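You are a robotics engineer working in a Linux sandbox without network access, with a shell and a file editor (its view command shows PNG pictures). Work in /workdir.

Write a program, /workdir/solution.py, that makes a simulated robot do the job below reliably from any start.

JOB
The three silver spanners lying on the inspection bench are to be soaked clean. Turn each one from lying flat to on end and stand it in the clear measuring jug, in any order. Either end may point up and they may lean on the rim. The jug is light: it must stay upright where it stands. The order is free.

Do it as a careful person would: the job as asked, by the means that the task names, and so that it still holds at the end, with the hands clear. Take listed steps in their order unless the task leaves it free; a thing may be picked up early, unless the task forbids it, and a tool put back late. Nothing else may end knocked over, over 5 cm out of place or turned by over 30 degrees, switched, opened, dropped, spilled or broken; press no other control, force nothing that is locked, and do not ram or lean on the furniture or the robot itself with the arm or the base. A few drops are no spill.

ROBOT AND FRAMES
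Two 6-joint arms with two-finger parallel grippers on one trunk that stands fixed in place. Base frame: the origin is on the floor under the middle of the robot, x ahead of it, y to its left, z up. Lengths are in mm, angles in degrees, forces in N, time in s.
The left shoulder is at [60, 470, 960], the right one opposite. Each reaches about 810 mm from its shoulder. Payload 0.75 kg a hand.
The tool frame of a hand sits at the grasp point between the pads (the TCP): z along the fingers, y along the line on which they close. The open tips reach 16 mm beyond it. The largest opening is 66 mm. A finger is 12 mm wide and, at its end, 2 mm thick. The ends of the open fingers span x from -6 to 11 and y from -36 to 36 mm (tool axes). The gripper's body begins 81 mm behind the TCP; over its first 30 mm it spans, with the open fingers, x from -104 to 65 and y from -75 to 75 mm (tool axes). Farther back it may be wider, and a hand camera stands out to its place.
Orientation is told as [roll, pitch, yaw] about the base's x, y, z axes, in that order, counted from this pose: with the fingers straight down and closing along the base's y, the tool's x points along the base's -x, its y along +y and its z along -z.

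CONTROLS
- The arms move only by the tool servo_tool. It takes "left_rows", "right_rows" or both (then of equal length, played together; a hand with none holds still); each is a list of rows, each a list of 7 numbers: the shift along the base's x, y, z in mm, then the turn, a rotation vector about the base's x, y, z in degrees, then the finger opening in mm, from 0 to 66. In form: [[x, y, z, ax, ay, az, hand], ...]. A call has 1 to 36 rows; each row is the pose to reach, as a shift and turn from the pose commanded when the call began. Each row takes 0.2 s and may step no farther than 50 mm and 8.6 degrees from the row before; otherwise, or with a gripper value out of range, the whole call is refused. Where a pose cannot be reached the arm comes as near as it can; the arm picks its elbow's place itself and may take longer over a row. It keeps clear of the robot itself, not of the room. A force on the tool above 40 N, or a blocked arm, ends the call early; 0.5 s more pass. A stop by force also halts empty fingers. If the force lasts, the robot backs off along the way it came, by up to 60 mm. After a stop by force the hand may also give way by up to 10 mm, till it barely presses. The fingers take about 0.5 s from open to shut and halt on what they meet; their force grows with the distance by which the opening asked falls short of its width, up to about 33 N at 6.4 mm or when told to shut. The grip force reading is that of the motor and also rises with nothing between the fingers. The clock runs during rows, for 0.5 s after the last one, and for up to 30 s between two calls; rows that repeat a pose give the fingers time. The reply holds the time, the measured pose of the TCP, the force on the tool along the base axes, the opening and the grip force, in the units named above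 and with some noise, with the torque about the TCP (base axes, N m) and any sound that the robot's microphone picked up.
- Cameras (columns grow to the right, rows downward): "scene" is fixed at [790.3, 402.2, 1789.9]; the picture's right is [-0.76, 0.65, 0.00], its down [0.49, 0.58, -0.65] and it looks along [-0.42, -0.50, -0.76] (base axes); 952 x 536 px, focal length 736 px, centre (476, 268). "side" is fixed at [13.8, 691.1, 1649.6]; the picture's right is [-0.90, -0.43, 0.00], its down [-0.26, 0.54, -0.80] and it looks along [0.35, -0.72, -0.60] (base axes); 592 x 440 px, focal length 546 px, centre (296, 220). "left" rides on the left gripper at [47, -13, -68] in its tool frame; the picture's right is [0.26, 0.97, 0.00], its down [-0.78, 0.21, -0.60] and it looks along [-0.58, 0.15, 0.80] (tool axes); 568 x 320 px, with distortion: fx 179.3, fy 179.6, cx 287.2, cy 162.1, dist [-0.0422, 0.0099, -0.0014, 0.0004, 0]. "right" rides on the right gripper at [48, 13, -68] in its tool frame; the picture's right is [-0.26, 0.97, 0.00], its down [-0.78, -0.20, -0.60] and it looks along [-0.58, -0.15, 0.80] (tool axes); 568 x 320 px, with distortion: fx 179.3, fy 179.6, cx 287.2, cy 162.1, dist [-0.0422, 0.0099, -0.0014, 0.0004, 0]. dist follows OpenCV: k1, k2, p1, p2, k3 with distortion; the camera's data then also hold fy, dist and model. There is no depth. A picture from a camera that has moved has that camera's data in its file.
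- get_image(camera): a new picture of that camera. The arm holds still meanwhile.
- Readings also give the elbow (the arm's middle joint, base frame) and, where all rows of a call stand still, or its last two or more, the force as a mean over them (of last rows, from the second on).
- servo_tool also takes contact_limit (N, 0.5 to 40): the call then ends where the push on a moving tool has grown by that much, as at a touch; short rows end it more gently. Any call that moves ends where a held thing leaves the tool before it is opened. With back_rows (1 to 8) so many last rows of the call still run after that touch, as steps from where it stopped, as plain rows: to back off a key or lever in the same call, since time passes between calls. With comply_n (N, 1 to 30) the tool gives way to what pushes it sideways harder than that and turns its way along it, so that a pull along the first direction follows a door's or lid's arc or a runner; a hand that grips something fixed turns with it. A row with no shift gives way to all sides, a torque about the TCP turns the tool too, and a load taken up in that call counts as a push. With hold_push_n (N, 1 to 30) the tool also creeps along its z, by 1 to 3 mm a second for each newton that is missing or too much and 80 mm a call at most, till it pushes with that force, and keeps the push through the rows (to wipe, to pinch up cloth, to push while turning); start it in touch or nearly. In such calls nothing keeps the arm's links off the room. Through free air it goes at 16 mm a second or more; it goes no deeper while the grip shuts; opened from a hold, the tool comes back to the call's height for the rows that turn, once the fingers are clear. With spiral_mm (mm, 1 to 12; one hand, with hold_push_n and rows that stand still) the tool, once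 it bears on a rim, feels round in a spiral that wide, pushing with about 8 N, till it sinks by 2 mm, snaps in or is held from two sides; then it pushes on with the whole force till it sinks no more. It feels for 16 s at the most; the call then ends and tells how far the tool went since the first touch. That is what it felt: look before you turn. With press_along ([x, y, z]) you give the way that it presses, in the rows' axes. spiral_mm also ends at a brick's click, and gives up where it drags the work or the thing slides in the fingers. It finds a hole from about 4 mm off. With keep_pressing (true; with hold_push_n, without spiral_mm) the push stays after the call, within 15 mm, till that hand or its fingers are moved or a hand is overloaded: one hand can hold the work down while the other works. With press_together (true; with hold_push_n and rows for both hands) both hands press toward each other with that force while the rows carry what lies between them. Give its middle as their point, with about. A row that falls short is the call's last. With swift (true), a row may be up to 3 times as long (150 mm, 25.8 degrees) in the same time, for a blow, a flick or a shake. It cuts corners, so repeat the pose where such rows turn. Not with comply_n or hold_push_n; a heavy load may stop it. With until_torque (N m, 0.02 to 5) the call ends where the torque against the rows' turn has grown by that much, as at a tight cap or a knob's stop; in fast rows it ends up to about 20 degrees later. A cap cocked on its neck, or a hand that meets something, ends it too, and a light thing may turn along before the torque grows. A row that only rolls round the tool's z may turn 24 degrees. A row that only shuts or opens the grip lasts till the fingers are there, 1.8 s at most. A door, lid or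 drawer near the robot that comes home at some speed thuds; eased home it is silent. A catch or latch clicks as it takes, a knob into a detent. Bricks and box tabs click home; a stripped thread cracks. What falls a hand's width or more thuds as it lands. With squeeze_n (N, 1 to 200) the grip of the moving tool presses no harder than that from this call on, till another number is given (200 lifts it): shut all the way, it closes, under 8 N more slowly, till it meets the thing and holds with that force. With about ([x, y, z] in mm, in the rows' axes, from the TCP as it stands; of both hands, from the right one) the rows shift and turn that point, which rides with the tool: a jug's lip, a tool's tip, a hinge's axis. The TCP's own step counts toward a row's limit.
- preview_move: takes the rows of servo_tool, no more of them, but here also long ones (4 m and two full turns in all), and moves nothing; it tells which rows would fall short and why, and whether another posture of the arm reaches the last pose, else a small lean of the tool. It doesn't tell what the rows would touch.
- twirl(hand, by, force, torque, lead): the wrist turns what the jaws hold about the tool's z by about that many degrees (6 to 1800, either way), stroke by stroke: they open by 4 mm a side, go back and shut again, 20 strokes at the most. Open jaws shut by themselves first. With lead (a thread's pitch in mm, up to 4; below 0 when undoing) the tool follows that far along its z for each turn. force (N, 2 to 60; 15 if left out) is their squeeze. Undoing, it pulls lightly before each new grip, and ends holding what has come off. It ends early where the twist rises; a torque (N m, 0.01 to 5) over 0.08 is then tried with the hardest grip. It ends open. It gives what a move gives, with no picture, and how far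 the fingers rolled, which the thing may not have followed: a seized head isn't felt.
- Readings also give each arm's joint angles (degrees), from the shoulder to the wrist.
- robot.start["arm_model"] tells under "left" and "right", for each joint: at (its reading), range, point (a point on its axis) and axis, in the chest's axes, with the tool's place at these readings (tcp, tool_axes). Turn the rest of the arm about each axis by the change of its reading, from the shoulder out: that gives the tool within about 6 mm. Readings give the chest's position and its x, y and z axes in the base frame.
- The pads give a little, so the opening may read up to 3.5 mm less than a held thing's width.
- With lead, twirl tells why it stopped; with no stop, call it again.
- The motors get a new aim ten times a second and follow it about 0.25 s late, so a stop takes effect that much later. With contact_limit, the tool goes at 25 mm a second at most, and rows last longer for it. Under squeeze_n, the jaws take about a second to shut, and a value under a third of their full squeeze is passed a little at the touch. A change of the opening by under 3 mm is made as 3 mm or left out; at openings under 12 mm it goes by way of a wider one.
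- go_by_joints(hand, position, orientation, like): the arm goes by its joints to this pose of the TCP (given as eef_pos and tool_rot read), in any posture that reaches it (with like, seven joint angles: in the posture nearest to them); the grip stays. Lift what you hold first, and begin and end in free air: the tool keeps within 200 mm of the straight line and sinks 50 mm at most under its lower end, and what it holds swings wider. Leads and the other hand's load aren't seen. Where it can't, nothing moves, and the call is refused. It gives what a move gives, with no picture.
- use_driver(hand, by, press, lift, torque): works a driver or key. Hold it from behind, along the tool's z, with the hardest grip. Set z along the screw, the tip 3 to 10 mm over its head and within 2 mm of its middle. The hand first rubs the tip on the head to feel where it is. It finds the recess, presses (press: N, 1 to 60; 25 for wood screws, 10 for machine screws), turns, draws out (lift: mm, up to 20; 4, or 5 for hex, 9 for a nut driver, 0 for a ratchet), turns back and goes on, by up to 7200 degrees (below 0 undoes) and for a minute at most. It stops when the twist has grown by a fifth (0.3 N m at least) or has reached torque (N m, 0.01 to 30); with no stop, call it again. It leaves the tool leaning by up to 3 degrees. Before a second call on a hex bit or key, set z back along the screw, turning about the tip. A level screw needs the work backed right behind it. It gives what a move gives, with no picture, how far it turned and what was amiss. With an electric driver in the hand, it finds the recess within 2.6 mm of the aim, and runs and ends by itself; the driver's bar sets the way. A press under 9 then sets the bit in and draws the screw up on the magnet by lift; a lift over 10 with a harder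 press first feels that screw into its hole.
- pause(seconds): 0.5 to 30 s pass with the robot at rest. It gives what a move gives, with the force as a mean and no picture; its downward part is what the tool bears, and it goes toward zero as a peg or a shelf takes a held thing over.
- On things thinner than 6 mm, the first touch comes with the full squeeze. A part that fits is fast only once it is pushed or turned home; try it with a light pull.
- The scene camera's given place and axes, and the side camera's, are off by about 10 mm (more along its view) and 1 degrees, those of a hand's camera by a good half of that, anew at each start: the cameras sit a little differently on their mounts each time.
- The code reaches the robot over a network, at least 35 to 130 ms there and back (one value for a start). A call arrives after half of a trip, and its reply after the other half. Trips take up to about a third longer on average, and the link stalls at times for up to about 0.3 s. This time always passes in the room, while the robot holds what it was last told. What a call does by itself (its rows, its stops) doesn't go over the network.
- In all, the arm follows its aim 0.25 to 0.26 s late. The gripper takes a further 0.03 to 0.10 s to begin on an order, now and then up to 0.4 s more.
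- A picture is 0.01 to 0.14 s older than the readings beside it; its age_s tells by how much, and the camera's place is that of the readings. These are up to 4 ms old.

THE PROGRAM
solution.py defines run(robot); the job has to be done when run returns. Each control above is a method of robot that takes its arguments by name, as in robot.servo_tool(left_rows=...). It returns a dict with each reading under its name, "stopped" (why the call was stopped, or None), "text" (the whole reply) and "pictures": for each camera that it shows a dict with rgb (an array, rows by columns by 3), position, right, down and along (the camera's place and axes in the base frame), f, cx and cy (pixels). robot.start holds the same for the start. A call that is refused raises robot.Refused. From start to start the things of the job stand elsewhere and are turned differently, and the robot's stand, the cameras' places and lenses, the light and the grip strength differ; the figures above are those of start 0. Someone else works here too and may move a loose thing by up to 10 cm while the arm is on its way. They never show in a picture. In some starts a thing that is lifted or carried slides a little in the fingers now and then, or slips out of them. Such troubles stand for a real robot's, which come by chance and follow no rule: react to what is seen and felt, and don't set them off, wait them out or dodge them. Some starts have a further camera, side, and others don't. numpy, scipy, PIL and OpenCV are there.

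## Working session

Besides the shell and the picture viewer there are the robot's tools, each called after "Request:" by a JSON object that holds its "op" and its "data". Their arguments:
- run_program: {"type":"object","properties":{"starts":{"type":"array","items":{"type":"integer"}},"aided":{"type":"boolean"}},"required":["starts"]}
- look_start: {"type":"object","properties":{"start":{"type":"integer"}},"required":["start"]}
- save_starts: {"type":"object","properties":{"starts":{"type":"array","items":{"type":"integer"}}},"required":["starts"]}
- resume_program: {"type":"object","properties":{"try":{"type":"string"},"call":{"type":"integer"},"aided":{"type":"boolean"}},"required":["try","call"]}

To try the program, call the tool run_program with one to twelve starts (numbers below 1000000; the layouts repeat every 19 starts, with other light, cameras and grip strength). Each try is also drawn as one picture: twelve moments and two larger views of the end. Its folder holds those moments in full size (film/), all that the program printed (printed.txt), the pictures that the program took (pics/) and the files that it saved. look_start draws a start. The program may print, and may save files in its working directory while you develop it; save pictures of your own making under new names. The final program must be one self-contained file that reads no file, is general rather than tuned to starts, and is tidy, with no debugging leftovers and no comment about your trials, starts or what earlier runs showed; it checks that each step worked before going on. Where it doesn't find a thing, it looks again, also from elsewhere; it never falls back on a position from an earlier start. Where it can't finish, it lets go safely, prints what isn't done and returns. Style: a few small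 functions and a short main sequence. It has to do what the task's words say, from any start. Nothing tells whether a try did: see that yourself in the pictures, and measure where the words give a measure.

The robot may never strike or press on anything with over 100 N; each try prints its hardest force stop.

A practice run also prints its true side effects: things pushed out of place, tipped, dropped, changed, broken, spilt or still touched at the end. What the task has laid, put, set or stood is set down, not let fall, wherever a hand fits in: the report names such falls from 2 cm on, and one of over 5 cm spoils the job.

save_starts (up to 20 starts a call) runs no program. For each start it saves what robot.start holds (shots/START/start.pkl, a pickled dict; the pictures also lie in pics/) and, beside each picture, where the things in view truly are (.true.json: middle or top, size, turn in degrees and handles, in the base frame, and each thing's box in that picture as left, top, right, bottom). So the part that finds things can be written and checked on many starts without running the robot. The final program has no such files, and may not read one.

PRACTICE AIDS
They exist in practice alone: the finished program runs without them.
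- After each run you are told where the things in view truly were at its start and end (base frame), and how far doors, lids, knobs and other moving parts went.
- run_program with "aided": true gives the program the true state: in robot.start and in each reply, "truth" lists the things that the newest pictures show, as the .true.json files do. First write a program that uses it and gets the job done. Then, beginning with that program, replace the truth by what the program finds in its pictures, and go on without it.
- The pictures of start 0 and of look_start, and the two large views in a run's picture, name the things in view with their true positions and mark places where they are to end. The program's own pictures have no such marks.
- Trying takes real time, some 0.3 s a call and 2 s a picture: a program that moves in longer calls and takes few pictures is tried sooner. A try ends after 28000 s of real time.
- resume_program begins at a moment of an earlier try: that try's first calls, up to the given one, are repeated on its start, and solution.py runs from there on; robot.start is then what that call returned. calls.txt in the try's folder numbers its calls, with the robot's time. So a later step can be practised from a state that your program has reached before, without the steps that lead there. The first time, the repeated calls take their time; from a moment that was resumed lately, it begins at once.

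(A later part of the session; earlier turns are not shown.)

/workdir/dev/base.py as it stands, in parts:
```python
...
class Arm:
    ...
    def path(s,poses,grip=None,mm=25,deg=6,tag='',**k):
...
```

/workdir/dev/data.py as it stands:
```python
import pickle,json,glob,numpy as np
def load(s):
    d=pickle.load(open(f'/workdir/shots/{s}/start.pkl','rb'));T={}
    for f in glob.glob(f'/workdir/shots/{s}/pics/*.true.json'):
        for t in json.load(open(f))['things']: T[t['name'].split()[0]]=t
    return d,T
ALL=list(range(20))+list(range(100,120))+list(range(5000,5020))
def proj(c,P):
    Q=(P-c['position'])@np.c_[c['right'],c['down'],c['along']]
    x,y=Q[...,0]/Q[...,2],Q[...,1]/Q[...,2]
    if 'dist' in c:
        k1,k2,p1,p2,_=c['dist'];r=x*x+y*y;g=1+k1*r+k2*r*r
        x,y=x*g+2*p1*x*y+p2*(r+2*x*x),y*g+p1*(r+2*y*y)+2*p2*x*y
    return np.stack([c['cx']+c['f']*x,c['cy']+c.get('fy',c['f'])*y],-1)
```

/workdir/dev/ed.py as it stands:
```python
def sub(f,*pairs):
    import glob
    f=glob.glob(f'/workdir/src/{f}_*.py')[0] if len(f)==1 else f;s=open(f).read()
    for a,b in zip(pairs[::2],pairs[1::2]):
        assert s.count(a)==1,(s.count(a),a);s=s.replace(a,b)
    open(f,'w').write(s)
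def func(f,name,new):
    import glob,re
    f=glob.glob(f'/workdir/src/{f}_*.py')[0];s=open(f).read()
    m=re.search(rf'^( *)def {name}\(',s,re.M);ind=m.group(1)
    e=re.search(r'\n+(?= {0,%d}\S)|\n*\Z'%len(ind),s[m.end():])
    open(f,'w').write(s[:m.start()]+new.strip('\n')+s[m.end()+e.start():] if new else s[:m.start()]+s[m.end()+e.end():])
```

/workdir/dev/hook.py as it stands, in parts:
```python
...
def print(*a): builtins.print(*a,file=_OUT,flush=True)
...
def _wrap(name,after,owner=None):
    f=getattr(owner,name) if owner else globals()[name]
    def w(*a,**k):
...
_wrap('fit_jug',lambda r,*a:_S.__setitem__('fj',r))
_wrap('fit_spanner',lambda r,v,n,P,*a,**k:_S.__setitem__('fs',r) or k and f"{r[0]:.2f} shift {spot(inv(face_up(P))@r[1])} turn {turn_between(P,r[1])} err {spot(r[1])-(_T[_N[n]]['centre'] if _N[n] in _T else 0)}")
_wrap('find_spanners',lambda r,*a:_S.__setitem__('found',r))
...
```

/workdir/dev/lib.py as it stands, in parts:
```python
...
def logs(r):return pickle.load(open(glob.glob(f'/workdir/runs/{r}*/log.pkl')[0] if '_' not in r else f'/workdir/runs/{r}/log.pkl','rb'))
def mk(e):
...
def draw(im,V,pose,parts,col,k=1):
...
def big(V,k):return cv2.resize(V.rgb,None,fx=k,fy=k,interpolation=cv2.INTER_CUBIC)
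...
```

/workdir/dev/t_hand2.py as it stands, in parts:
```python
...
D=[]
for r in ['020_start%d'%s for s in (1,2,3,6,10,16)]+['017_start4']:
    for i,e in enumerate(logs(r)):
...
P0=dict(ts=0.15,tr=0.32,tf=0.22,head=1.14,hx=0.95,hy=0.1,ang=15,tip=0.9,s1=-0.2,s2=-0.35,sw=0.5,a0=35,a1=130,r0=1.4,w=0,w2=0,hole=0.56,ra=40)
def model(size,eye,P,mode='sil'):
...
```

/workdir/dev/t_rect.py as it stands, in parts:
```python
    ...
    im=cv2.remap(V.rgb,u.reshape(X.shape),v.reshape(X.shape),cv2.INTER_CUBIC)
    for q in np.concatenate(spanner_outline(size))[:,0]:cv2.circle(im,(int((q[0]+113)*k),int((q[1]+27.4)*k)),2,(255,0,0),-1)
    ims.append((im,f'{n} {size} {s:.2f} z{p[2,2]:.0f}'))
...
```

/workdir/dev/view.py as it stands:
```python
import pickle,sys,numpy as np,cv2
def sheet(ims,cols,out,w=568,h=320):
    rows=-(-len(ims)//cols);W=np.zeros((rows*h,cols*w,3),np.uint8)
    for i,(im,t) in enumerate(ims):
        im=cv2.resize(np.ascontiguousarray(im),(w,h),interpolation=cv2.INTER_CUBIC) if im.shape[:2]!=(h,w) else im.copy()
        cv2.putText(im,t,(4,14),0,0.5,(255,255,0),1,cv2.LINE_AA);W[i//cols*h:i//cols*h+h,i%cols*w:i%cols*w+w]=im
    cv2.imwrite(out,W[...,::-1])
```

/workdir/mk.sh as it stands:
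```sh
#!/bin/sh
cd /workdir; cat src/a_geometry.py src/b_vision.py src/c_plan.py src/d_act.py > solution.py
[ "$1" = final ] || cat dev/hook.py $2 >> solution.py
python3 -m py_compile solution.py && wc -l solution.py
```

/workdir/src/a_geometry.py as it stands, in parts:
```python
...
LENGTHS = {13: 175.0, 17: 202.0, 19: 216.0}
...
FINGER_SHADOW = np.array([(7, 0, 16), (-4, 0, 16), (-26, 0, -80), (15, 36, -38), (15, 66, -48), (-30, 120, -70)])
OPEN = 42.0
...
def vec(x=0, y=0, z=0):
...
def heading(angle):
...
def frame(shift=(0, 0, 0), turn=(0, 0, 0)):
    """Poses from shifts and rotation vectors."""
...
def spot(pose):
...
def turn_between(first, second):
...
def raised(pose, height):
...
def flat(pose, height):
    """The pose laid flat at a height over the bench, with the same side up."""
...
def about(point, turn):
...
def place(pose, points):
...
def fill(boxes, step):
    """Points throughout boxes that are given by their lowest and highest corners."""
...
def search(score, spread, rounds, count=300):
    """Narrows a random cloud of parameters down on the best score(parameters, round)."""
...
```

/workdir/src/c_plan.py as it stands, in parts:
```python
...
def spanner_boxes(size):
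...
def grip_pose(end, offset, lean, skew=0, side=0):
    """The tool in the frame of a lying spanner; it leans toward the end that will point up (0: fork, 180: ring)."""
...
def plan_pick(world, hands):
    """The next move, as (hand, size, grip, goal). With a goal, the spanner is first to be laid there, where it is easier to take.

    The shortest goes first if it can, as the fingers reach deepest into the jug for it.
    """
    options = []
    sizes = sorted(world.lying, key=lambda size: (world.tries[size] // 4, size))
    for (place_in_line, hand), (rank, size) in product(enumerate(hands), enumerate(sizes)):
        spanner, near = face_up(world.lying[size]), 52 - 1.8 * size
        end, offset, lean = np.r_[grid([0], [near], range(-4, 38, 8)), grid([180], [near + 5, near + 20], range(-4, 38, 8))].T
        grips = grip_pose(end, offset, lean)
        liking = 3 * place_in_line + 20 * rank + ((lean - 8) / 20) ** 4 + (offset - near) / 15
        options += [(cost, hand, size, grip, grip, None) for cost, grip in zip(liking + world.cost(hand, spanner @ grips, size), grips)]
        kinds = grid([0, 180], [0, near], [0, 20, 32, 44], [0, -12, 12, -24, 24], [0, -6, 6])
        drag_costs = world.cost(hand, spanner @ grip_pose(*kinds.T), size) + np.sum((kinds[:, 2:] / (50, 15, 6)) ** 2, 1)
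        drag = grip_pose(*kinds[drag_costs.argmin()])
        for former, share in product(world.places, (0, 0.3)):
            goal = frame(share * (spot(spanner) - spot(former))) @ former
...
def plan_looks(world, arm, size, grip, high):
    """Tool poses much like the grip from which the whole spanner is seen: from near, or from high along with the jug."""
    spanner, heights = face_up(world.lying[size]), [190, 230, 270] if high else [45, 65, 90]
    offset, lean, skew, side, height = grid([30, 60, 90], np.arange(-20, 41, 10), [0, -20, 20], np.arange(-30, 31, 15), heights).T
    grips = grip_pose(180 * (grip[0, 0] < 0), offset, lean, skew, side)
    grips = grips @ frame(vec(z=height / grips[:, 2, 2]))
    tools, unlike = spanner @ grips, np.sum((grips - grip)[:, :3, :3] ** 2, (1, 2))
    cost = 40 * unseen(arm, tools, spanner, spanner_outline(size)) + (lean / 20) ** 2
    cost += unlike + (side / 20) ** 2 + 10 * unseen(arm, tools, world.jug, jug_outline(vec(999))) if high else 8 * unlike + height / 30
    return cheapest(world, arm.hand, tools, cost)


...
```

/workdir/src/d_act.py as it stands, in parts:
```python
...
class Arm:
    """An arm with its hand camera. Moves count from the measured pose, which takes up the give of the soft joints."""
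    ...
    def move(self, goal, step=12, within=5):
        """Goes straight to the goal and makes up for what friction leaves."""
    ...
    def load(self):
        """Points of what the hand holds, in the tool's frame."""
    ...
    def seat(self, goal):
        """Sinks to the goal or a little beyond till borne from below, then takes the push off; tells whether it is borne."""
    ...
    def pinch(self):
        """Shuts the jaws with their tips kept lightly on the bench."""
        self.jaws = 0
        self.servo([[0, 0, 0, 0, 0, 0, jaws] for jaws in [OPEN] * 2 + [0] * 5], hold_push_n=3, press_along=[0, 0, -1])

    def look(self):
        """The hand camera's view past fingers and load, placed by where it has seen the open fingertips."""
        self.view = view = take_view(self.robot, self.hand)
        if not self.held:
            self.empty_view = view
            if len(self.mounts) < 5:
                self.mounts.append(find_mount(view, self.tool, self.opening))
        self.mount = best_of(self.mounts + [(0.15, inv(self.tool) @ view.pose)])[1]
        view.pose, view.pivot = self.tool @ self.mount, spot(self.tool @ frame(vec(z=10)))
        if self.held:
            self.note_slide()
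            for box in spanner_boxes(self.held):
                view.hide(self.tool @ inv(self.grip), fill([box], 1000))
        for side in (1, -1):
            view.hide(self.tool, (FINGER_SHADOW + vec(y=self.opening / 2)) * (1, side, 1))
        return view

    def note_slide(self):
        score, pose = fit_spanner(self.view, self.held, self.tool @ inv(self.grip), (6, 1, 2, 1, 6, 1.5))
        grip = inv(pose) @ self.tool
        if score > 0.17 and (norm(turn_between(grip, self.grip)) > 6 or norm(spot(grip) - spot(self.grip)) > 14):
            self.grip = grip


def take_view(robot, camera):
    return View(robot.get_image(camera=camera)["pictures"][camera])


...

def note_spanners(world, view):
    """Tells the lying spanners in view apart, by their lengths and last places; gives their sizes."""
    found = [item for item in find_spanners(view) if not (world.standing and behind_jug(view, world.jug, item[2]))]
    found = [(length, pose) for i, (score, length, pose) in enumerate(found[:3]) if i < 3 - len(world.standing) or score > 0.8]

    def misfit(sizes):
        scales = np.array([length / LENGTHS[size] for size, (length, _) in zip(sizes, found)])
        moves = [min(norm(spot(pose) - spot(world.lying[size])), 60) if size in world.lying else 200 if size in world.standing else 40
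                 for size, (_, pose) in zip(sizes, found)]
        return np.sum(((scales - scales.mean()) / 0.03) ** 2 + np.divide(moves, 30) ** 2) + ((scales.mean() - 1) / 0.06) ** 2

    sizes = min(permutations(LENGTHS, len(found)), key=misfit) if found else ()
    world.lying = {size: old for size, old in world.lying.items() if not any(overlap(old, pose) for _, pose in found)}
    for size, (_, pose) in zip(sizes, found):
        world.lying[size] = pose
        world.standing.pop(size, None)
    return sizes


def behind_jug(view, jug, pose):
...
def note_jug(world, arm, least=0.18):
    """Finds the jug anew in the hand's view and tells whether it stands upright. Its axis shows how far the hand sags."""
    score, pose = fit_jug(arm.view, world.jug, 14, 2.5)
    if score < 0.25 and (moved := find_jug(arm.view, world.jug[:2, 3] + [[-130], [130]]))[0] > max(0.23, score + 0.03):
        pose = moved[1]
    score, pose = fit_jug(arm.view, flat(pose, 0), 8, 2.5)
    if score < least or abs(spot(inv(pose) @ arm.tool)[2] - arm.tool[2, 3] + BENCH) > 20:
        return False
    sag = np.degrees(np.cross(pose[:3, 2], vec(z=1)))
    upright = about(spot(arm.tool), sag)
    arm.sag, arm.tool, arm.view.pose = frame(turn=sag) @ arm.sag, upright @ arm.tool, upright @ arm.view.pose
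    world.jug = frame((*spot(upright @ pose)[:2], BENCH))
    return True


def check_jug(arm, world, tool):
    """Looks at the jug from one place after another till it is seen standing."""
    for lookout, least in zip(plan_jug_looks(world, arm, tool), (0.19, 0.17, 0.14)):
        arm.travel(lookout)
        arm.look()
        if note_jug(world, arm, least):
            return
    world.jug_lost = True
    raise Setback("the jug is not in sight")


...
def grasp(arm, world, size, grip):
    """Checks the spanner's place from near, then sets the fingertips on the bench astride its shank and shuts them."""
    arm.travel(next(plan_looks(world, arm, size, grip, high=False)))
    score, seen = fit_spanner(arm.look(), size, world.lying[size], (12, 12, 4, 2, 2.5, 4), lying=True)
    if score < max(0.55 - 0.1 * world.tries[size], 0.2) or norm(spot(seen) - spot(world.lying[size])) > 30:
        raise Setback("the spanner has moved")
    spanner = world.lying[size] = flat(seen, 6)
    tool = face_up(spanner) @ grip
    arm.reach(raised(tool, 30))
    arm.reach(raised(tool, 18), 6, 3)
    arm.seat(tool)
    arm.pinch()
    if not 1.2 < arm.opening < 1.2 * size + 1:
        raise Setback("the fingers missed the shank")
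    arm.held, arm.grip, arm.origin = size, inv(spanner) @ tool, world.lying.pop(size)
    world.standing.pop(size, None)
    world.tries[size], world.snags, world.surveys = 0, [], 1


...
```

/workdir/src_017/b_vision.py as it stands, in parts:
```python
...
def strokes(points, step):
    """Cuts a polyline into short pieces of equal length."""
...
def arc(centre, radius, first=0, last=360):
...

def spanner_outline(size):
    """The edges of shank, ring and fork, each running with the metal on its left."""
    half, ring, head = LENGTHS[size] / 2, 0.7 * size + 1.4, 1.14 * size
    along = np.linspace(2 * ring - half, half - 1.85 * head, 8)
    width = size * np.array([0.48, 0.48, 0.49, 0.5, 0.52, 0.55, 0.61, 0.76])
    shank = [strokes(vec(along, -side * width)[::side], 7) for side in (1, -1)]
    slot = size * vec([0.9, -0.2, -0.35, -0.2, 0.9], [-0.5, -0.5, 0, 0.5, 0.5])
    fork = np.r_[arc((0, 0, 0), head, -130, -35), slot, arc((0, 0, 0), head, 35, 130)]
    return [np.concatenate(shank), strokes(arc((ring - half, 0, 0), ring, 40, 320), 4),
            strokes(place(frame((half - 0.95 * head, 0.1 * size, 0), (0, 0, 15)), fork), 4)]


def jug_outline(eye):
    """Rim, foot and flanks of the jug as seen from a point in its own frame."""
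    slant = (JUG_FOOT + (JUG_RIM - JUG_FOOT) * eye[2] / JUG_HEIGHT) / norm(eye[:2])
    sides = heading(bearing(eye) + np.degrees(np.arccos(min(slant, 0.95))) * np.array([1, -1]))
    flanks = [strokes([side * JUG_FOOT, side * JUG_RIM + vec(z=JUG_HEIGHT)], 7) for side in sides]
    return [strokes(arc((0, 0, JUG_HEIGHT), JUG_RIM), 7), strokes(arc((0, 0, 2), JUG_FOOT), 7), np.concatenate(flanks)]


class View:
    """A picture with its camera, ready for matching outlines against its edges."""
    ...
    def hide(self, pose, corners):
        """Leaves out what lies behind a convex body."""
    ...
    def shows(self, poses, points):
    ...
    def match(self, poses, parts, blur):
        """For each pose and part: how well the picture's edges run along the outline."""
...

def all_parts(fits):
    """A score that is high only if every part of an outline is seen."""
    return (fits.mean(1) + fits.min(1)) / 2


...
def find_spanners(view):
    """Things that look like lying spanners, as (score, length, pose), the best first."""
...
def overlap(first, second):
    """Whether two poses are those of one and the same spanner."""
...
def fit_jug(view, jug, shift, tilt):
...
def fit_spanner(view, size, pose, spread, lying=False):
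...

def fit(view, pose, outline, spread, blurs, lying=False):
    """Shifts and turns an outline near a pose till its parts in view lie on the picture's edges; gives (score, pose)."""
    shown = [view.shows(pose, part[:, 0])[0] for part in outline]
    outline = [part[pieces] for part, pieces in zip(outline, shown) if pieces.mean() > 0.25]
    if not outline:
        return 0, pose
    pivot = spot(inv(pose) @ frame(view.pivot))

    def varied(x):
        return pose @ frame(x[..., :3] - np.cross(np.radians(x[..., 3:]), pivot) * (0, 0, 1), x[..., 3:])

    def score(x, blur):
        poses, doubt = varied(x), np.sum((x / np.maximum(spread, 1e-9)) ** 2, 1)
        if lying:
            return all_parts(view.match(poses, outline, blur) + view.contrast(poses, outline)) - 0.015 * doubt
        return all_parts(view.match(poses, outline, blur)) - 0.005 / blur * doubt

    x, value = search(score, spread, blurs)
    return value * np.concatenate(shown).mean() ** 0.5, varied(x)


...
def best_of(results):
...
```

View /tmp/s.png

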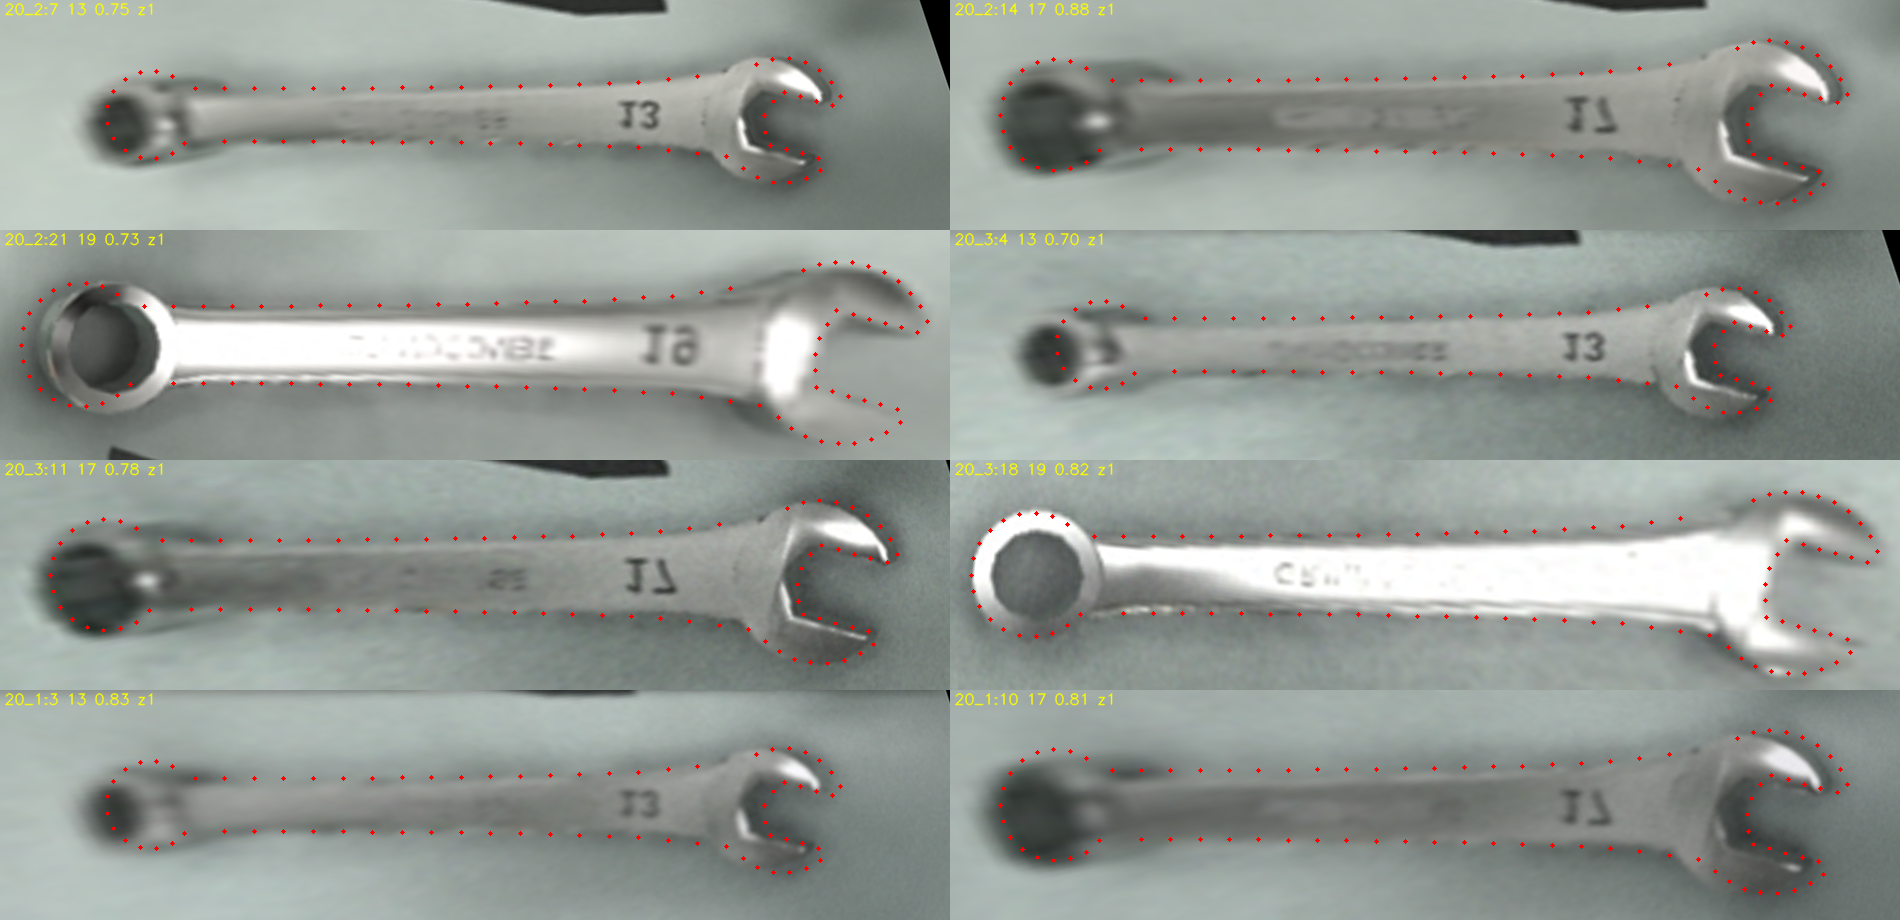

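```bash
cd /workdir/dev && export OMP_NUM_THREADS=1 OPENBLAS_NUM_THREADS=1; cat > t_hand3.py <<'E'
from t_hand2 import *
import lib
def fit2(view,pose,outline,spread,blurs,count,pen=0.003):
    pivot=spot(inv(pose)@frame(view.pivot))*(1,0,0)
    varied=lambda x:pose@frame(x[...,:3])@about(pivot,x[...,3:])
    def score(x,b):return view.match(varied(x),outline,b).mean(1)*b/1.5-pen*np.sum((x/spread)**2,1)
    x,v=search(score,np.array(spread),blurs,count);return v,varied(x)
if __name__=='__main__':
  out=[];t=time.time()
  for d in D:
    n,V,size,pose,tool=d;best=(0,None)
    for flip in (0,180):
        q=pose@frame(turn=vec(flip));O=model(size,spot(inv(q)@V.pose),dict(P0,s1=-.3,s2=-.45),'sil')
        r=fit2(V,q,[o[::2] for o in O],(7,1,2,1,7,1.5),(8,6,6,4,4,4,3,3,3,2,2,2,1.5,1.5,1.5),1200)
        if flip==0:best=r
        else:print(n,f'{best[0]:.2f} {r[0]:.2f}',end=' | ')
    out.append(best)
  print(time.time()-t);pickle.dump(out,open('/tmp/fits.pkl','wb'))
  ims=[]
  for i in (1,4,7,10,13,22):
    d=D[i];s,p=out[i];V=d[1];im=big(V,2);draw(im,V,p,model(d[2],spot(inv(p)@V.pose),dict(P0,s1=-.3,s2=-.45),'sil'),(255,255,0),2);ims.append((im[:480,200:840].copy(),f'{d[0]} {s:.2f}'))
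  sheet(ims,3,'/tmp/s.png',640,480)
E
python3 t_hand3.py
```

```text
20_1:4 0.22 0.14 | 20_1:5 0.20 0.15 | 20_1:6 0.16 0.16 | 20_1:11 0.16 0.14 | 20_1:12 0.13 0.12 | 20_1:13 0.17 0.10 | 20_1:22 0.14 0.26 | 20_1:23 0.29 0.29 | 20_1:24 0.16 0.25 | 20_2:8 0.17 0.14 | 20_2:9 0.18 0.16 | 20_2:10 0.21 0.14 | 20_2:15 0.16 0.15 | 20_2:16 0.20 0.21 | 20_2:17 0.16 0.17 | 20_2:22 0.23 0.20 | 20_2:23 0.20 0.16 | 20_2:24 0.20 0.20 | 20_3:5 0.22 0.17 | 20_3:6 0.20 0.18 | 20_3:7 0.18 0.13 | 20_3:12 0.17 0.17 | 20_3:13 0.21 0.22 | 20_3:14 0.12 0.11 | 20_3:19 0.21 0.22 | 20_3:20 0.24 0.27 | 20_3:21 0.22 0.24 | 20_6:4 0.25 0.19 | 20_6:5 0.31 0.30 | 20_6:6 0.26 0.20 | 20_6:11 0.13 0.12 | 20_6:12 0.18 0.17 | 20_6:13 0.20 0.19 | 20_6:14 0.12 0.13 | 20_6:26 0.24 0.23 | 20_6:27 0.28 0.23 | 20_6:28 0.20 0.16 | 20_10:9 0.31 0.27 | 20_10:10 0.19 0.20 | 20_10:17 0.22 0.26 | 20_10:18 0.28 0.27 | 20_10:19 0.23 0.23 | 20_10:26 0.22 0.18 | 20_10:27 0.24 0.20 | 20_10:28 0.17 0.13 | 20_16:4 0.21 0.27 | 20_16:5 0.28 0.30 | 20_16:6 0.28 0.29 | 20_16:11 0.25 0.17 | 20_16:12 0.34 0.26 | 20_16:13 0.25 0.25 | 20_16:20 0.16 0.16 | 20_16:21 0.23 0.17 | 20_16:22 0.09 0.12 | 17_4:14 0.24 0.27 | 17_4:15 0.35 0.31 | 17_4:16 0.33 0.27 | 17_4:20 0.25 0.24 | 17_4:21 0.37 0.32 | 17_4:22 0.23 0.24 | 17_4:26 0.28 0.25 | 17_4:27 0.34 0.28 | 17_4:28 0.20 0.21 | 16.45573854446411
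```

View /tmp/s.png

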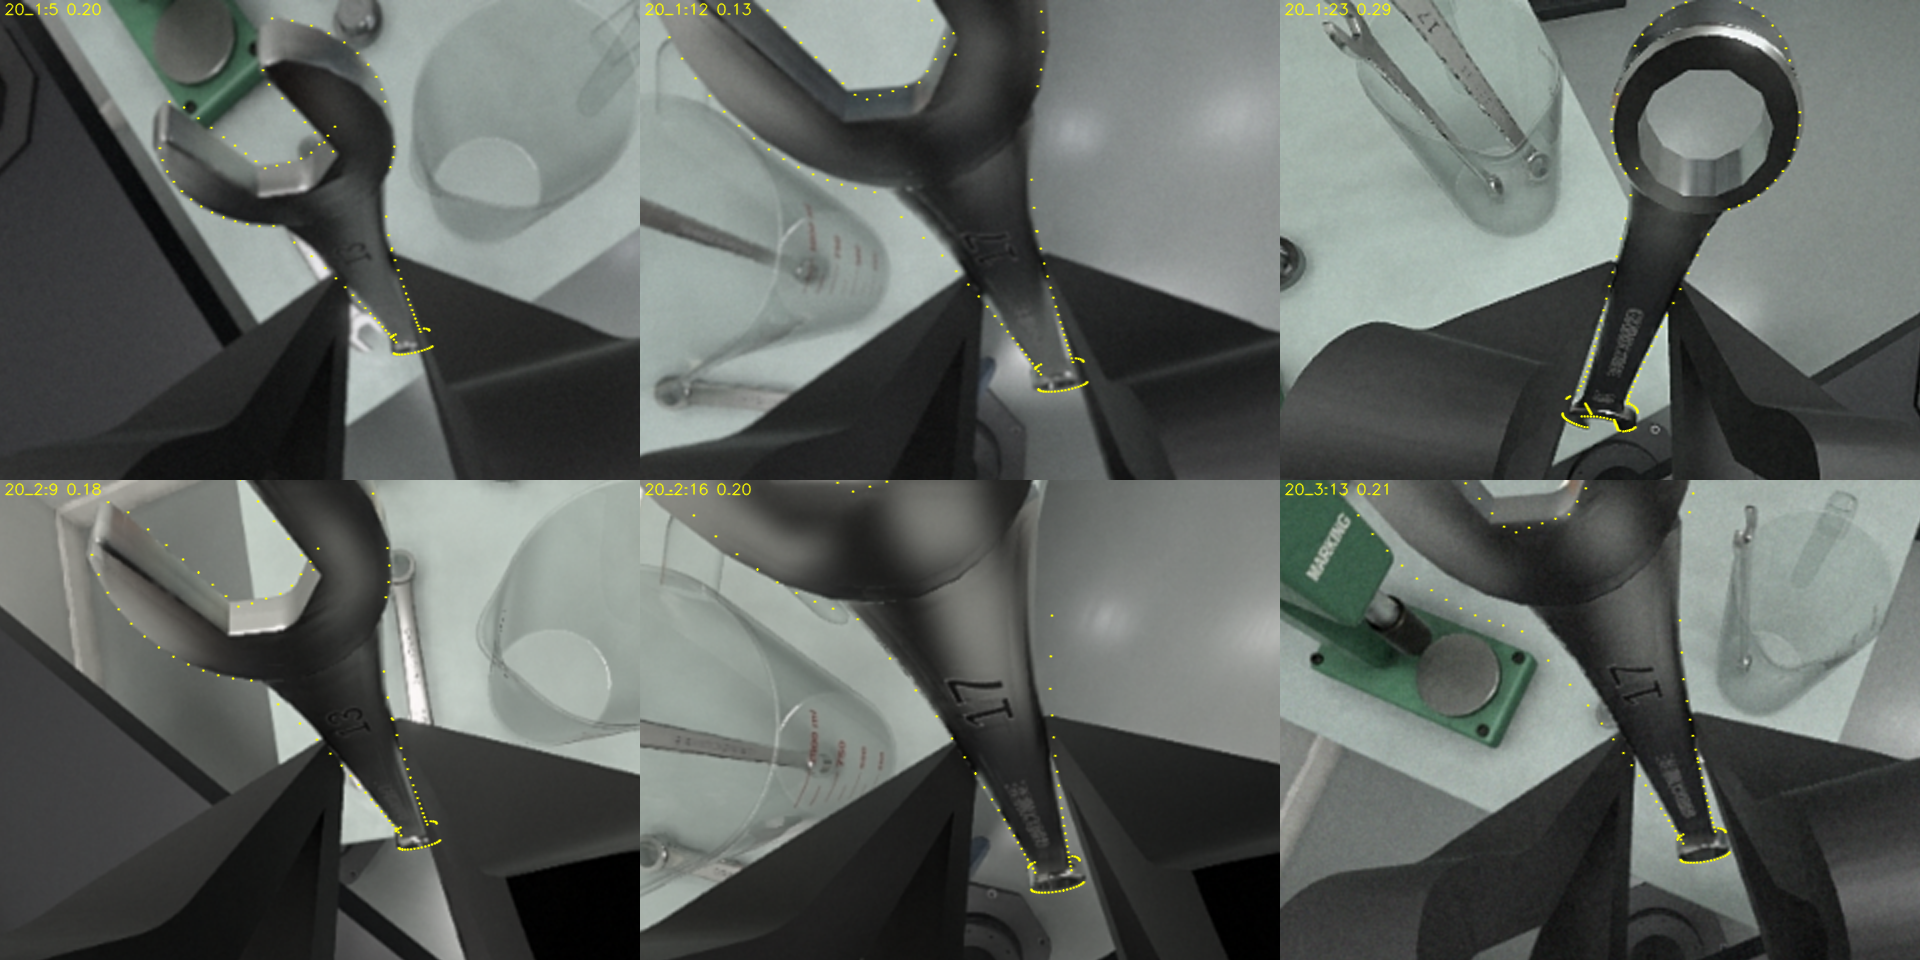

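```bash
cd /workdir/dev && export OMP_NUM_THREADS=1 OPENBLAS_NUM_THREADS=1; cat > t_hand4.py <<'E'
from t_hand3 import *
F=pickle.load(open('/tmp/fits.pkl','rb'));P=dict(P0,s1=-.3,s2=-.45)
steps=dict(ts=.03,tr=.03,tf=.02,head=.02,hx=.03,hy=.03,ang=1.5,tip=.05,s1=.04,s2=.04,sw=.02,a0=4,r0=.3,w=.015,w2=.03)
def refit(P,sub=None):
    R=[]
    for d,(s,p) in zip(D,F):
        V=d[1];O=model(d[2],spot(inv(p)@V.pose),P,'sil');R.append(fit2(V,p,[o[::2] for o in O],(1,.25,.4,.4,.6,.4),(2,2,2,2,2),100,0.0005))
    return R
val=lambda R:np.mean([r[0] for r in R])
for it in range(5):
    F=refit(P);F=refit(P);base=val(refit(P))
    for k,st in steps.items():
        v=[val(refit(dict(P,**{k:P[k]+sg*st}))) for sg in (-1,1)]
        if max(v)>base+2e-4:P[k]=round(P[k]+(-st,st)[np.argmax(v)],3);F=refit(P);base=val(refit(P))
    print(it,round(base,3),P,flush=True)
    for j,d in enumerate(D):
        n,V,size,pose,tool=d
        for flip in (0,180):
            q=pose@frame(turn=vec(flip));O=model(size,spot(inv(q)@V.pose),P,'sil')
            r=fit2(V,q,[o[::2] for o in O],(7,1,2,1,7,1.5),(8,6,6,4,4,4,3,3,3,2,2,2,2),700)
            if r[0]>F[j][0]-.01:F[j]=r
pickle.dump((F,P),open('/tmp/fits2.pkl','wb'))
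E
time python3 t_hand4.py
```

```text
0 0.327 {'ts': 0.12, 'tr': 0.32, 'tf': 0.2, 'head': 1.16, 'hx': 0.95, 'hy': 0.13, 'ang': 16.5, 'tip': 0.9, 's1': -0.26, 's2': -0.49, 'sw': 0.52, 'a0': 39, 'a1': 130, 'r0': 1.4, 'w': -0.015, 'w2': -0.03, 'hole': 0.56, 'ra': 40}
1 0.341 {'ts': 0.09, 'tr': 0.32, 'tf': 0.2, 'head': 1.16, 'hx': 0.95, 'hy': 0.16, 'ang': 16.5, 'tip': 0.9, 's1': -0.26, 's2': -0.53, 'sw': 0.52, 'a0': 39, 'a1': 130, 'r0': 1.4, 'w': -0.03, 'w2': -0.06, 'hole': 0.56, 'ra': 40}
2 0.342 {'ts': 0.09, 'tr': 0.32, 'tf': 0.2, 'head': 1.16, 'hx': 0.92, 'hy': 0.16, 'ang': 16.5, 'tip': 0.9, 's1': -0.26, 's2': -0.53, 'sw': 0.52, 'a0': 39, 'a1': 130, 'r0': 1.4, 'w': -0.03, 'w2': -0.06, 'hole': 0.56, 'ra': 40}
3 0.343 {'ts': 0.09, 'tr': 0.32, 'tf': 0.2, 'head': 1.16, 'hx': 0.89, 'hy': 0.16, 'ang': 16.5, 'tip': 0.9, 's1': -0.26, 's2': -0.53, 'sw': 0.52, 'a0': 39, 'a1': 130, 'r0': 1.4, 'w': -0.03, 'w2': -0.06, 'hole': 0.56, 'ra': 40}
4 0.344 {'ts': 0.09, 'tr': 0.32, 'tf': 0.2, 'head': 1.16, 'hx': 0.86, 'hy': 0.16, 'ang': 16.5, 'tip': 0.9, 's1': -0.26, 's2': -0.53, 'sw': 0.52, 'a0': 39, 'a1': 130, 'r0': 1.4, 'w': -0.03, 'w2': -0.06, 'hole': 0.56, 'ra': 40}
real	1m51.374s
user	1m47.131s
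sys	0m4.219s
```

```bash
cd /workdir/dev && export OMP_NUM_THREADS=1 OPENBLAS_NUM_THREADS=1; cat > t_hand5.py <<'E'
from t_hand3 import *
F,P=pickle.load(open('/tmp/fits2.pkl','rb'));P['hx']=.92
def wide(V,size,pose,tool,count=500,mode=0):
    R=[]
    for a in (-8,4,16,28):
        q=tool@about(vec(2,0,10),vec(y=a))@inv(tool)@pose
        O=model(size,spot(inv(q)@V.pose),P,'sil')
        if mode==0:r=fit2(V,q,[o[::2] for o in O],(7,1,2,1,5,1.5),(8,6,6,4,4,4,3,3,3,2,2,2,2),count)
        else:r=fit(V,q,[o[::2] for o in O],(7,1,2,1,5,1.5),(8,6,6,4,4,4,3,3,3,2,2,2,2))
        R.append(r)
    return R
piv=lambda p,q,tool:(turn_between(q,p)@tool[:3,1]) if p[:3,2]@q[:3,2]>0 else (turn_between(q@frame(turn=vec(180)),p)@tool[:3,1])
X=[]
for r,I in [('020_start10',(4,5,6)),('017_start2',(10,11,12,22,28,29,31)),('017_start0',(24,25,26))]:
    L=logs(r)
    for i in I:
        e=L[i];V,W=mk(e);V.pivot=spot(e['tool']@frame(vec(z=10)));g=grip_pose(180,48,20) if '10' in r else grip_pose(0,35,28)
        X.append([f'{r[1:3]}_{r[9:]}:{i}',V,e['held'],e['tool']@inv(g),e['tool']])
if __name__=='__main__':
  for mode in (0,1):
    t=time.time();E=[];S=[];Wr=[]
    for d,(s0,p0) in zip(D,F):
        R=wide(*d[1:],mode=mode);s,p=best_of(R);E.append(piv(p,p0,d[4]));S.append(s);Wr.append(max([r[0] for r in R if abs(piv(r[1],p0,d[4]))>8]+[0]))
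    E,S,Wr=map(np.array,(E,S,Wr));print(mode,'bad',[(d[0],round(e),round(s,2),round(f[0],2)) for d,e,s,f in zip(D,E,S,F) if abs(e)>4],np.percentile(S,[0,10,50])*100,np.percentile(Wr,[50,90,100])*100,(time.time()-t)/len(D))
    print([(d[0],round(piv(p,d[3],d[4])),round(s,2)) for d in X for s,p in [best_of(wide(*d[1:],mode=mode))]])
  print([round(piv(f[1],d[3],d[4])) for d,f in zip(D,F)]);print([round(float(-(inv(d[3])@f[1])[0,3]*np.sign((inv(d[3])@d[4])[0,0]))) for d,f in zip(D,F)])
E
python3 t_hand5.py | sed -E 's/np.float(32|64)\(([^)]*)\)/\2/g'
```

```text
0 bad [('20_1:6', 23, 0.28, 0.24), ('20_6:14', 49, 0.2, 0.2)] [20.2 23.5 31.3] [ 0.  20.9 27.9] 0.23857673009236655
[('20_10:4', 21, 0.34), ('20_10:5', 24, 0.27), ('20_10:6', 21, 0.23), ('17_2:10', 17, 0.29), ('17_2:11', 11, 0.24), ('17_2:12', 35, 0.2), ('17_2:22', 16, 0.28), ('17_2:28', 29, 0.24), ('17_2:29', 35, 0.28), ('17_2:31', 26, 0.22), ('17_0:24', 12, 0.31), ('17_0:25', 13, 0.33), ('17_0:26', 13, 0.25)]
1 bad [('20_1:11', -8, 0.15, 0.32), ('20_2:9', 4, 0.11, 0.34), ('20_2:10', -19, 0.14, 0.35), ('20_16:4', 44, 0.18, 0.34), ('17_4:28', -10, 0.18, 0.32)] [11.1 13.9 18.1] [ 3.5 11.8 17.9] 0.11836305497184632
[('20_10:4', 21, 0.15), ('20_10:5', 24, 0.16), ('20_10:6', 22, 0.13), ('17_2:10', 16, 0.14), ('17_2:11', 11, 0.11), ('17_2:12', 36, 0.09), ('17_2:22', 16, 0.13), ('17_2:28', 28, 0.16), ('17_2:29', 36, 0.19), ('17_2:31', 26, 0.1), ('17_0:24', 12, 0.15), ('17_0:25', 13, 0.19), ('17_0:26', 37, 0.13)]
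[-1, 3, -19, 2, 3, 3, 6, 6, 8, 0, -1, -1, 1, -1, 0, 1, 1, 1, 1, 5, 4, 3, 2, 0, 5, 1, 2, 0, -1, -1, 0, -1, -1, -16, -2, -2, 1, -1, 1, 3, 3, 3, -2, -2, -9, 1, 1, 1, 1, 2, 3, 2, 2, 2, 1, -1, -1, 1, 1, 1, 2, 1, -1]
[7, 2, 4, 9, 8, 7, 6, 6, 6, 4, 4, 4, 6, 10, 9, 6, 6, 6, 6, 5, 1, 3, 2, -3, 0, -1, 4, 13, 13, 12, 7, 5, 7, 8, 3, 4, 3, 1, 6, 12, 12, 12, 2, 1, 1, 10, 10, 10, 10, 10, 10, -5, -6, -4, 2, -1, -1, -1, -6, -7, -3, 0, -2]
```

```bash
cd /workdir && export OMP_NUM_THREADS=1 OPENBLAS_NUM_THREADS=1; cat > /tmp/e.py <<'E'
import sys;sys.path.insert(0,'/workdir/dev')
from ed import *
func('b','spanner_outline','''def spanner_outline(size):
    """The edges of shank, ring and fork, each running with the metal on its left."""
    half, ring, head = LENGTHS[size] / 2, 0.7 * size + 1.4, 1.16 * size
    along = np.linspace(2 * ring - half, half - 2.1 * size, 8)
    width = size * np.array([0.45, 0.45, 0.46, 0.46, 0.47, 0.49, 0.54, 0.67])
    shank = [strokes(vec(along, -side * width)[::side], 7) for side in (1, -1)]
    slot = size * vec([0.9, -0.26, -0.53, -0.26, 0.9], [-0.52, -0.52, 0, 0.52, 0.52])
    fork = np.r_[arc((0, 0, 0), head, -130, -39), slot, arc((0, 0, 0), head, 39, 130)]
    return [np.concatenate(shank), strokes(arc((ring - half, 0, 0), ring, 40, 320), 4),
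            strokes(place(frame((half - 1.05 * size, 0.16 * size, 0), (0, 0, 16)), fork), 4)]


def silhouette(size, eye):
    """The outline as seen from a point so near that the spanner's thickness shows."""
    parts = []
    for part, thickness in zip(spanner_outline(size), (0.18, 0.64, 0.4)):
        inward = np.cross(vec(z=1), part[:, 1] - part[:, 0])
        face = np.sign(np.sum(inward * (eye - part[:, 0]), 1) * eye[2])
        parts.append(part + vec(z=face * size * thickness / 2)[:, None])
    return parts
''')
func('b','fit_spanner','''def fit_lying(view, size, pose):
    return fit(view, pose, spanner_outline(size), (12, 12, 4, 2, 2.5, 4), (4, 3, 3, 2, 2, 1.5, 1.5, 1.5), lying=True)


def fit_held(view, size, pose):
    outline = silhouette(size, spot(inv(pose) @ view.pose))
    return fit(view, pose, outline, (7, 1, 2, 1, 5, 1.5), (8, 6, 6, 4, 4, 4, 3, 3, 3, 2, 2, 2, 2), strict=0, count=500)
''')
func('b','all_parts','''def all_parts(fits, strict=0.5):
    """A score for a whole outline; the stricter, the more it counts that every part is seen."""
    return (1 - strict) * fits.mean(1) + strict * fits.min(1)
''')
sub('b','blurs, lying=False):\n    """Shifts','blurs, lying=False, strict=0.5, count=300):\n    """Shifts',
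'return all_parts(view.match(poses, outline, blur)) - 0.005','return all_parts(view.match(poses, outline, blur), strict) - 0.005',
'search(score, spread, blurs)','search(score, spread, blurs, count)')
func('d','note_slide','''    def note_slide(self):
        """Measures how the spanner lies in the fingers, between which it can slide and swing."""
        swings = about(vec(2, 0, 10), vec(y=[-8, 0, 8, 18, 28]))
        guesses = [*(self.tool @ swings @ inv(self.grip)), self.tool @ inv(self.grip) @ frame(turn=vec(180))]
        score, pose = best_of(fit_held(self.view, self.held, guess) for guess in guesses)
        swing = norm(np.cross(pose[:3, 0], guesses[1][:3, 0]))
        if score > 0.165 + 0.06 * swing:
            self.grip = inv(pose) @ self.tool
        return score, pose
''')
sub('d','fit_spanner(arm.look(), size, world.lying[size], (12, 12, 4, 2, 2.5, 4), lying=True)','fit_lying(arm.look(), size, world.lying[size])')
sub('/workdir/dev/hook.py',"""_wrap('fit_spanner',lambda r,v,n,P,*a,**k:_S.__setitem__('fs',r) or k and f""","""_wrap('note_slide',lambda r,*a:_S.__setitem__('fs',r),Arm)
_wrap('fit_lying',lambda r,v,n,P,*a,**k:f""")
E
python3 /tmp/e.py; cd dev; cat t_detect.py; cat > t_j2.py <<'E'
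from lib import *
def views(runs):
  for r in runs:
    L=logs(r)
    for i,e in enumerate(L[:-1]):
        if e['who'].endswith(('choose','check_jug')):
            V,W=mk(e);V.pivot=spot(e['tool']);V.pose=e['pose']
            if e['held']:
                for box in spanner_boxes(e['held']):V.hide(e['tool']@inv(e['grip']),fill([box],1000))
            for side in (1,-1):V.hide(e['tool'],(FINGER_SHADOW+vec(y=e['open']/2))*(1,side,1))
            yield f'{r[1:3]}_{r[9:]}:{i}',V,W,e
if __name__=='__main__':
  A=list(views(['020_start%d'%s for s in (1,2,3,6,10,16)]));rng=np.random.default_rng(1)
  for strict in (0,.5,.8):
    pos=[];neg=[]
    for n,V,W,e in A:
        f=lambda J:fit(V,J,jug_outline(spot(inv(J)@V.pose)),(14,14,5,2.5,2.5,0),(4,3,3,2,2,1.5,1.5,1,1,1),strict=strict)
        pos.append(f(W.jug)[0])
        for a in (0,120,240):
            s,p=f(frame(heading(a+e['n']*37)*80)@W.jug)
            if norm(spot(p)-spot(W.jug))>30:neg.append(s)
    print(strict,np.percentile(pos,[0,5,10,25,50])*100,np.percentile(neg,[50,90,97,100])*100)
E
python3 t_j2.py; cat > t_h6.py <<'E'
from t_hand5 import *
class A:pass
for d in D+X:
    a=A();_,a.view,a.held,pose,a.tool=d;a.grip=g=inv(pose)@a.tool;s,p=Arm.note_slide(a);print(f"{piv(p,pose,a.tool):.0f}/{s*100:.0f}{'*' if a.grip is g else ''}",end=' ')
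E
time python3 t_h6.py
```

```text
import sys,time;sys.path.insert(0,'/workdir/dev')
from data import *
exec(open('/workdir/src/a_geometry.py').read()+open('/workdir/src/b_vision.py').read())
np.set_printoptions(precision=1,suppress=True,linewidth=200)
cv2.setNumThreads(1)
N={13:'thirteen',17:'seventeen',19:'nineteen'}
def one(a):
    s,c=a;d,T=load(s)
    if c=='hand':c='left' if d['left_eef_pos'][1]<400 else 'right'
    V=View(d['pictures'][c]);t=time.time();F=find_spanners(V);t1=time.time();J=[];t2=time.time()
    line=f'{s:5d} {c:5s}'
    for sc,L,P in F[:4]:
        n=min(N,key=lambda n:norm(spot(P)-T[N[n]]['centre']));e=norm(spot(P)-T[N[n]]['centre']);dy=(bearing(P[:3,0])-T[N[n]]['yaw']+180)%360-180
        line+=f" | {sc:.2f} {L:3.0f} "+(f"{n} {e:2.0f} {dy:+3.0f}{'F' if P[2,2]<0 else ' '}" if e<45 else 'xxxxxxxxxx')
    j=np.array(T['measuring']['centre'])-15*heading(T['measuring']['yaw'])
    line+=' || '+' '.join(f"{sc:.2f}/{norm((spot(P)-j)[:2]):.0f}" for sc,P in J[:3])+f' t{t1-t:.1f},{t2-t1:.1f}'
    return line
if __name__=='__main__':
    from multiprocessing import Pool
    for l in Pool(2).imap(one,[(s,c) for c in sys.argv[1].split(',') for s in ALL[:int(sys.argv[2])]]):print(l)
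0 [14.8 16.6 21.7 24.9 28.9] [ 8.3 14.4 16.2 27. ]
0.5 [ 9.1 15.4 17.7 20.8 24.8] [ 6.  10.5 12.6 22.8]
0.8 [ 5.7 13.8 15.3 19.1 22.9] [ 4.9  9.3 11.8 20.4]
-2/25 3/23 4/19 2/21 0/23 3/19 6/27 6/33 8/25 -0/22 -0/23 -0/26 2/19 -0/25 -0/20 1/30 3/23 2/31 1/26 6/23 4/19 2/21 2/27 2/18 5/29 1/31 2/25 -0/28 1/29 -1/28 -1/21 -1/26 -1/27 -1/17 -1/33 -2/35 -2/25 -1/30 -1/25 3/26 3/30 3/27 -1/32 -2/33 -2/28 1/23 1/29 1/28 2/28 1/35 1/26 2/24 2/31 5/19 -0/26 -0/34 -0/30 1/26 1/38 1/27 1/29 1/36 1/25 21/25 24/20 22/17* 17/22 11/16* 19/16* 17/18* 27/19* 34/22 26/16* 12/23 13/26 13/17* 
real	0m30.693s
user	0m27.541s
sys	0m3.140s
```

```bash
cd /workdir && export OMP_NUM_THREADS=1 OPENBLAS_NUM_THREADS=1; cat > /tmp/e.py <<'E'
import sys;sys.path.insert(0,'/workdir/dev')
from ed import *
sub('d','0.165 + 0.06 * swing','0.14 + 0.05 * swing',
'max(0.23, score + 0.03):\n        pose = moved[1]','max(least, score) + 0.03:\n        score, pose = moved',
'fit_jug(arm.view, flat(pose, 0), 8, 2.5)','fit_jug(arm.view, flat(pose, 0), 8, np.interp(score, (0.18, 0.28), (0.8, 2.5)))',
'''    arm.seat(tool)
    arm.pinch()''','''    arm.move(raised(tool, -2), 4, np.inf)
    arm.pinch()''',
'[OPEN] * 2 + [0] * 5','[OPEN] * 7 + [0] * 5','"""Shuts the jaws with their tips kept lightly on the bench."""','"""Feels for the bench and shuts the jaws with their tips kept lightly on it."""')
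func('d','note_spanners','''def note_spanners(world, view):
    """Tells the lying spanners in view apart, by their lengths and last places; gives their sizes."""
    found = [item for item in find_spanners(view) if not (world.standing and behind_jug(view, world.jug, item[2]))]
    found = [(length, pose) for i, (score, length, pose) in enumerate(found[:3]) if i < 3 - len(world.standing) or score > 0.8]

    def misfit(sizes):
        scales = np.array([length / LENGTHS[size] for size, (length, _) in zip(sizes, found)])
        moves = [min(norm(spot(pose) - spot(world.lying[size])), 60) if size in world.lying else 200 if size in world.standing else 40
                 for size, (_, pose) in zip(sizes, found)]
        return np.sum(((scales - scales.mean()) / 0.03) ** 2 + np.divide(moves, 30) ** 2) + ((scales.mean() - 1) / 0.06) ** 2

    sizes = min(permutations(LENGTHS, len(found)), key=misfit) if found else ()
    seen = {size: pose for size, (length, pose) in zip(sizes, found) if abs(length / LENGTHS[size] - 1) < 0.15}
    kept = {size: old for size, old in world.lying.items() if not any(overlap(old, pose) for pose in seen.values())}
    world.lying = kept | seen
    return seen
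''')
sub('c','[near + 5, near + 20]','[near + 3, 40]','[190, 230, 270]','[160, 190, 230, 270]')
E
python3 /tmp/e.py; ./mk.sh; cd dev; python3 t_detect.py scene,hand 60 > /tmp/det.txt; python3 - <<'E'
import re,numpy as np
for cam in ('scene','hand'):
    T=[];Fa=[];n=[];flip=0;rev=0;Ls={13:[],17:[],19:[]}
    for l in open('/tmp/det.txt'):
        if ('scene' in l)!=(cam=='scene'):continue
        k=0
        for it in l.split('||')[0].split('|')[1:]:
            w=it.split()
            if 'xxx' in it:Fa.append((l.split()[0],w[0]))
            else:T.append(float(w[0]));k+=1;flip+='F' in it;rev+=abs(float(w[4].strip('F')))>90;Ls[int(w[2])].append(float(w[1]))
        n.append(k)
    print(cam,np.bincount(n),np.percentile(T,[5,25,50]),'false',Fa,'flip',flip,'rev',rev,{k:np.percentile(v,[0,5,50,95,100]).round().tolist() for k,v in Ls.items()})
E
```

```text
1010 solution.py
scene [ 1  0  4 55] [0.712 0.89  0.98 ] false [('18', '0.61'), ('100', '1.05'), ('100', '1.04'), ('100', '1.01'), ('5017', '0.61')] flip 2 rev 0 {13: [167.0, 172.0, 177.0, 184.0, 209.0], 17: [169.0, 197.0, 206.0, 214.0, 217.0], 19: [185.0, 204.0, 218.0, 226.0, 229.0]}
hand [ 3  6 23 28] [0.77  0.94  0.995] false [('16', '0.60'), ('111', '0.66')] flip 0 rev 0 {13: [160.0, 167.0, 175.0, 182.0, 206.0], 17: [163.0, 171.0, 201.0, 210.0, 219.0], 19: [188.0, 199.0, 214.0, 225.0, 226.0]}
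```

Request:
{"op": "resume_program", "data": {"try": "019_start4", "call": 71, "aided": true}}

```text
start 4: the program ran to its end; ended at 950 s after 483 calls; force stops 17, the hardest at 55 N; side effects: jug was pushed out of place; picture: runs/021_start4/film.png
truly, at the start (base frame, mm): nineteen millimetre spanner middle [490.0, 50.0, 865.0], turned -90.0 degrees; measuring jug middle [615.0, 10.0, 932.0], turned 0.0 degrees; seventeen millimetre spanner middle [430.0, 50.0, 865.0], turned -90.0 degrees; thirteen millimetre spanner middle [370.0, 50.0, 864.0], turned -90.0 degrees; press ram middle [460.0, 300.0, 1052.0], slid to -0.0 (shut 0.0, open 60.0); press lever middle [502.0, 356.0, 1180.0], turned to -0.0 degrees (shut 0.0, open 100.0)
truly, at the end (base frame, mm): nineteen millimetre spanner middle [666.0, -35.0, 959.0], turned -21.0 degrees; measuring jug middle [667.0, -11.0, 932.0], turned 39.0 degrees; seventeen millimetre spanner middle [677.0, -16.0, 952.0], turned 160.0 degrees; thirteen millimetre spanner middle [664.0, -26.0, 941.0], turned 166.0 degrees; press lever middle [502.0, 356.0, 1180.0], turned to -0.0 degrees (shut 0.0, open 100.0); press ram middle [460.0, 300.0, 1052.0], slid to 0.0 (shut 0.0, open 60.0); oil can middle [460.0, 600.0, 953.0], turned -15.0 degrees
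truly, parts that move: press ram slides from 0 (shut) to 60 (open) mm: -0 at the start, -0 to 0.4 on the way, 0 at the end; press lever turns from 0 (shut) to 100 (open) degrees: -0 at the start, -0 to 0.7 on the way, -0 at the end; jaw drawer slides from 0 (shut) to 380 (open) mm: 0 at the start, 0 to 0 on the way, 0 at the end; toggle clamp bar turns from -3 (shut) to 100 (open) degrees: 81.1 at the start, 81.1 to 81.1 on the way, 81.1 at the end
```

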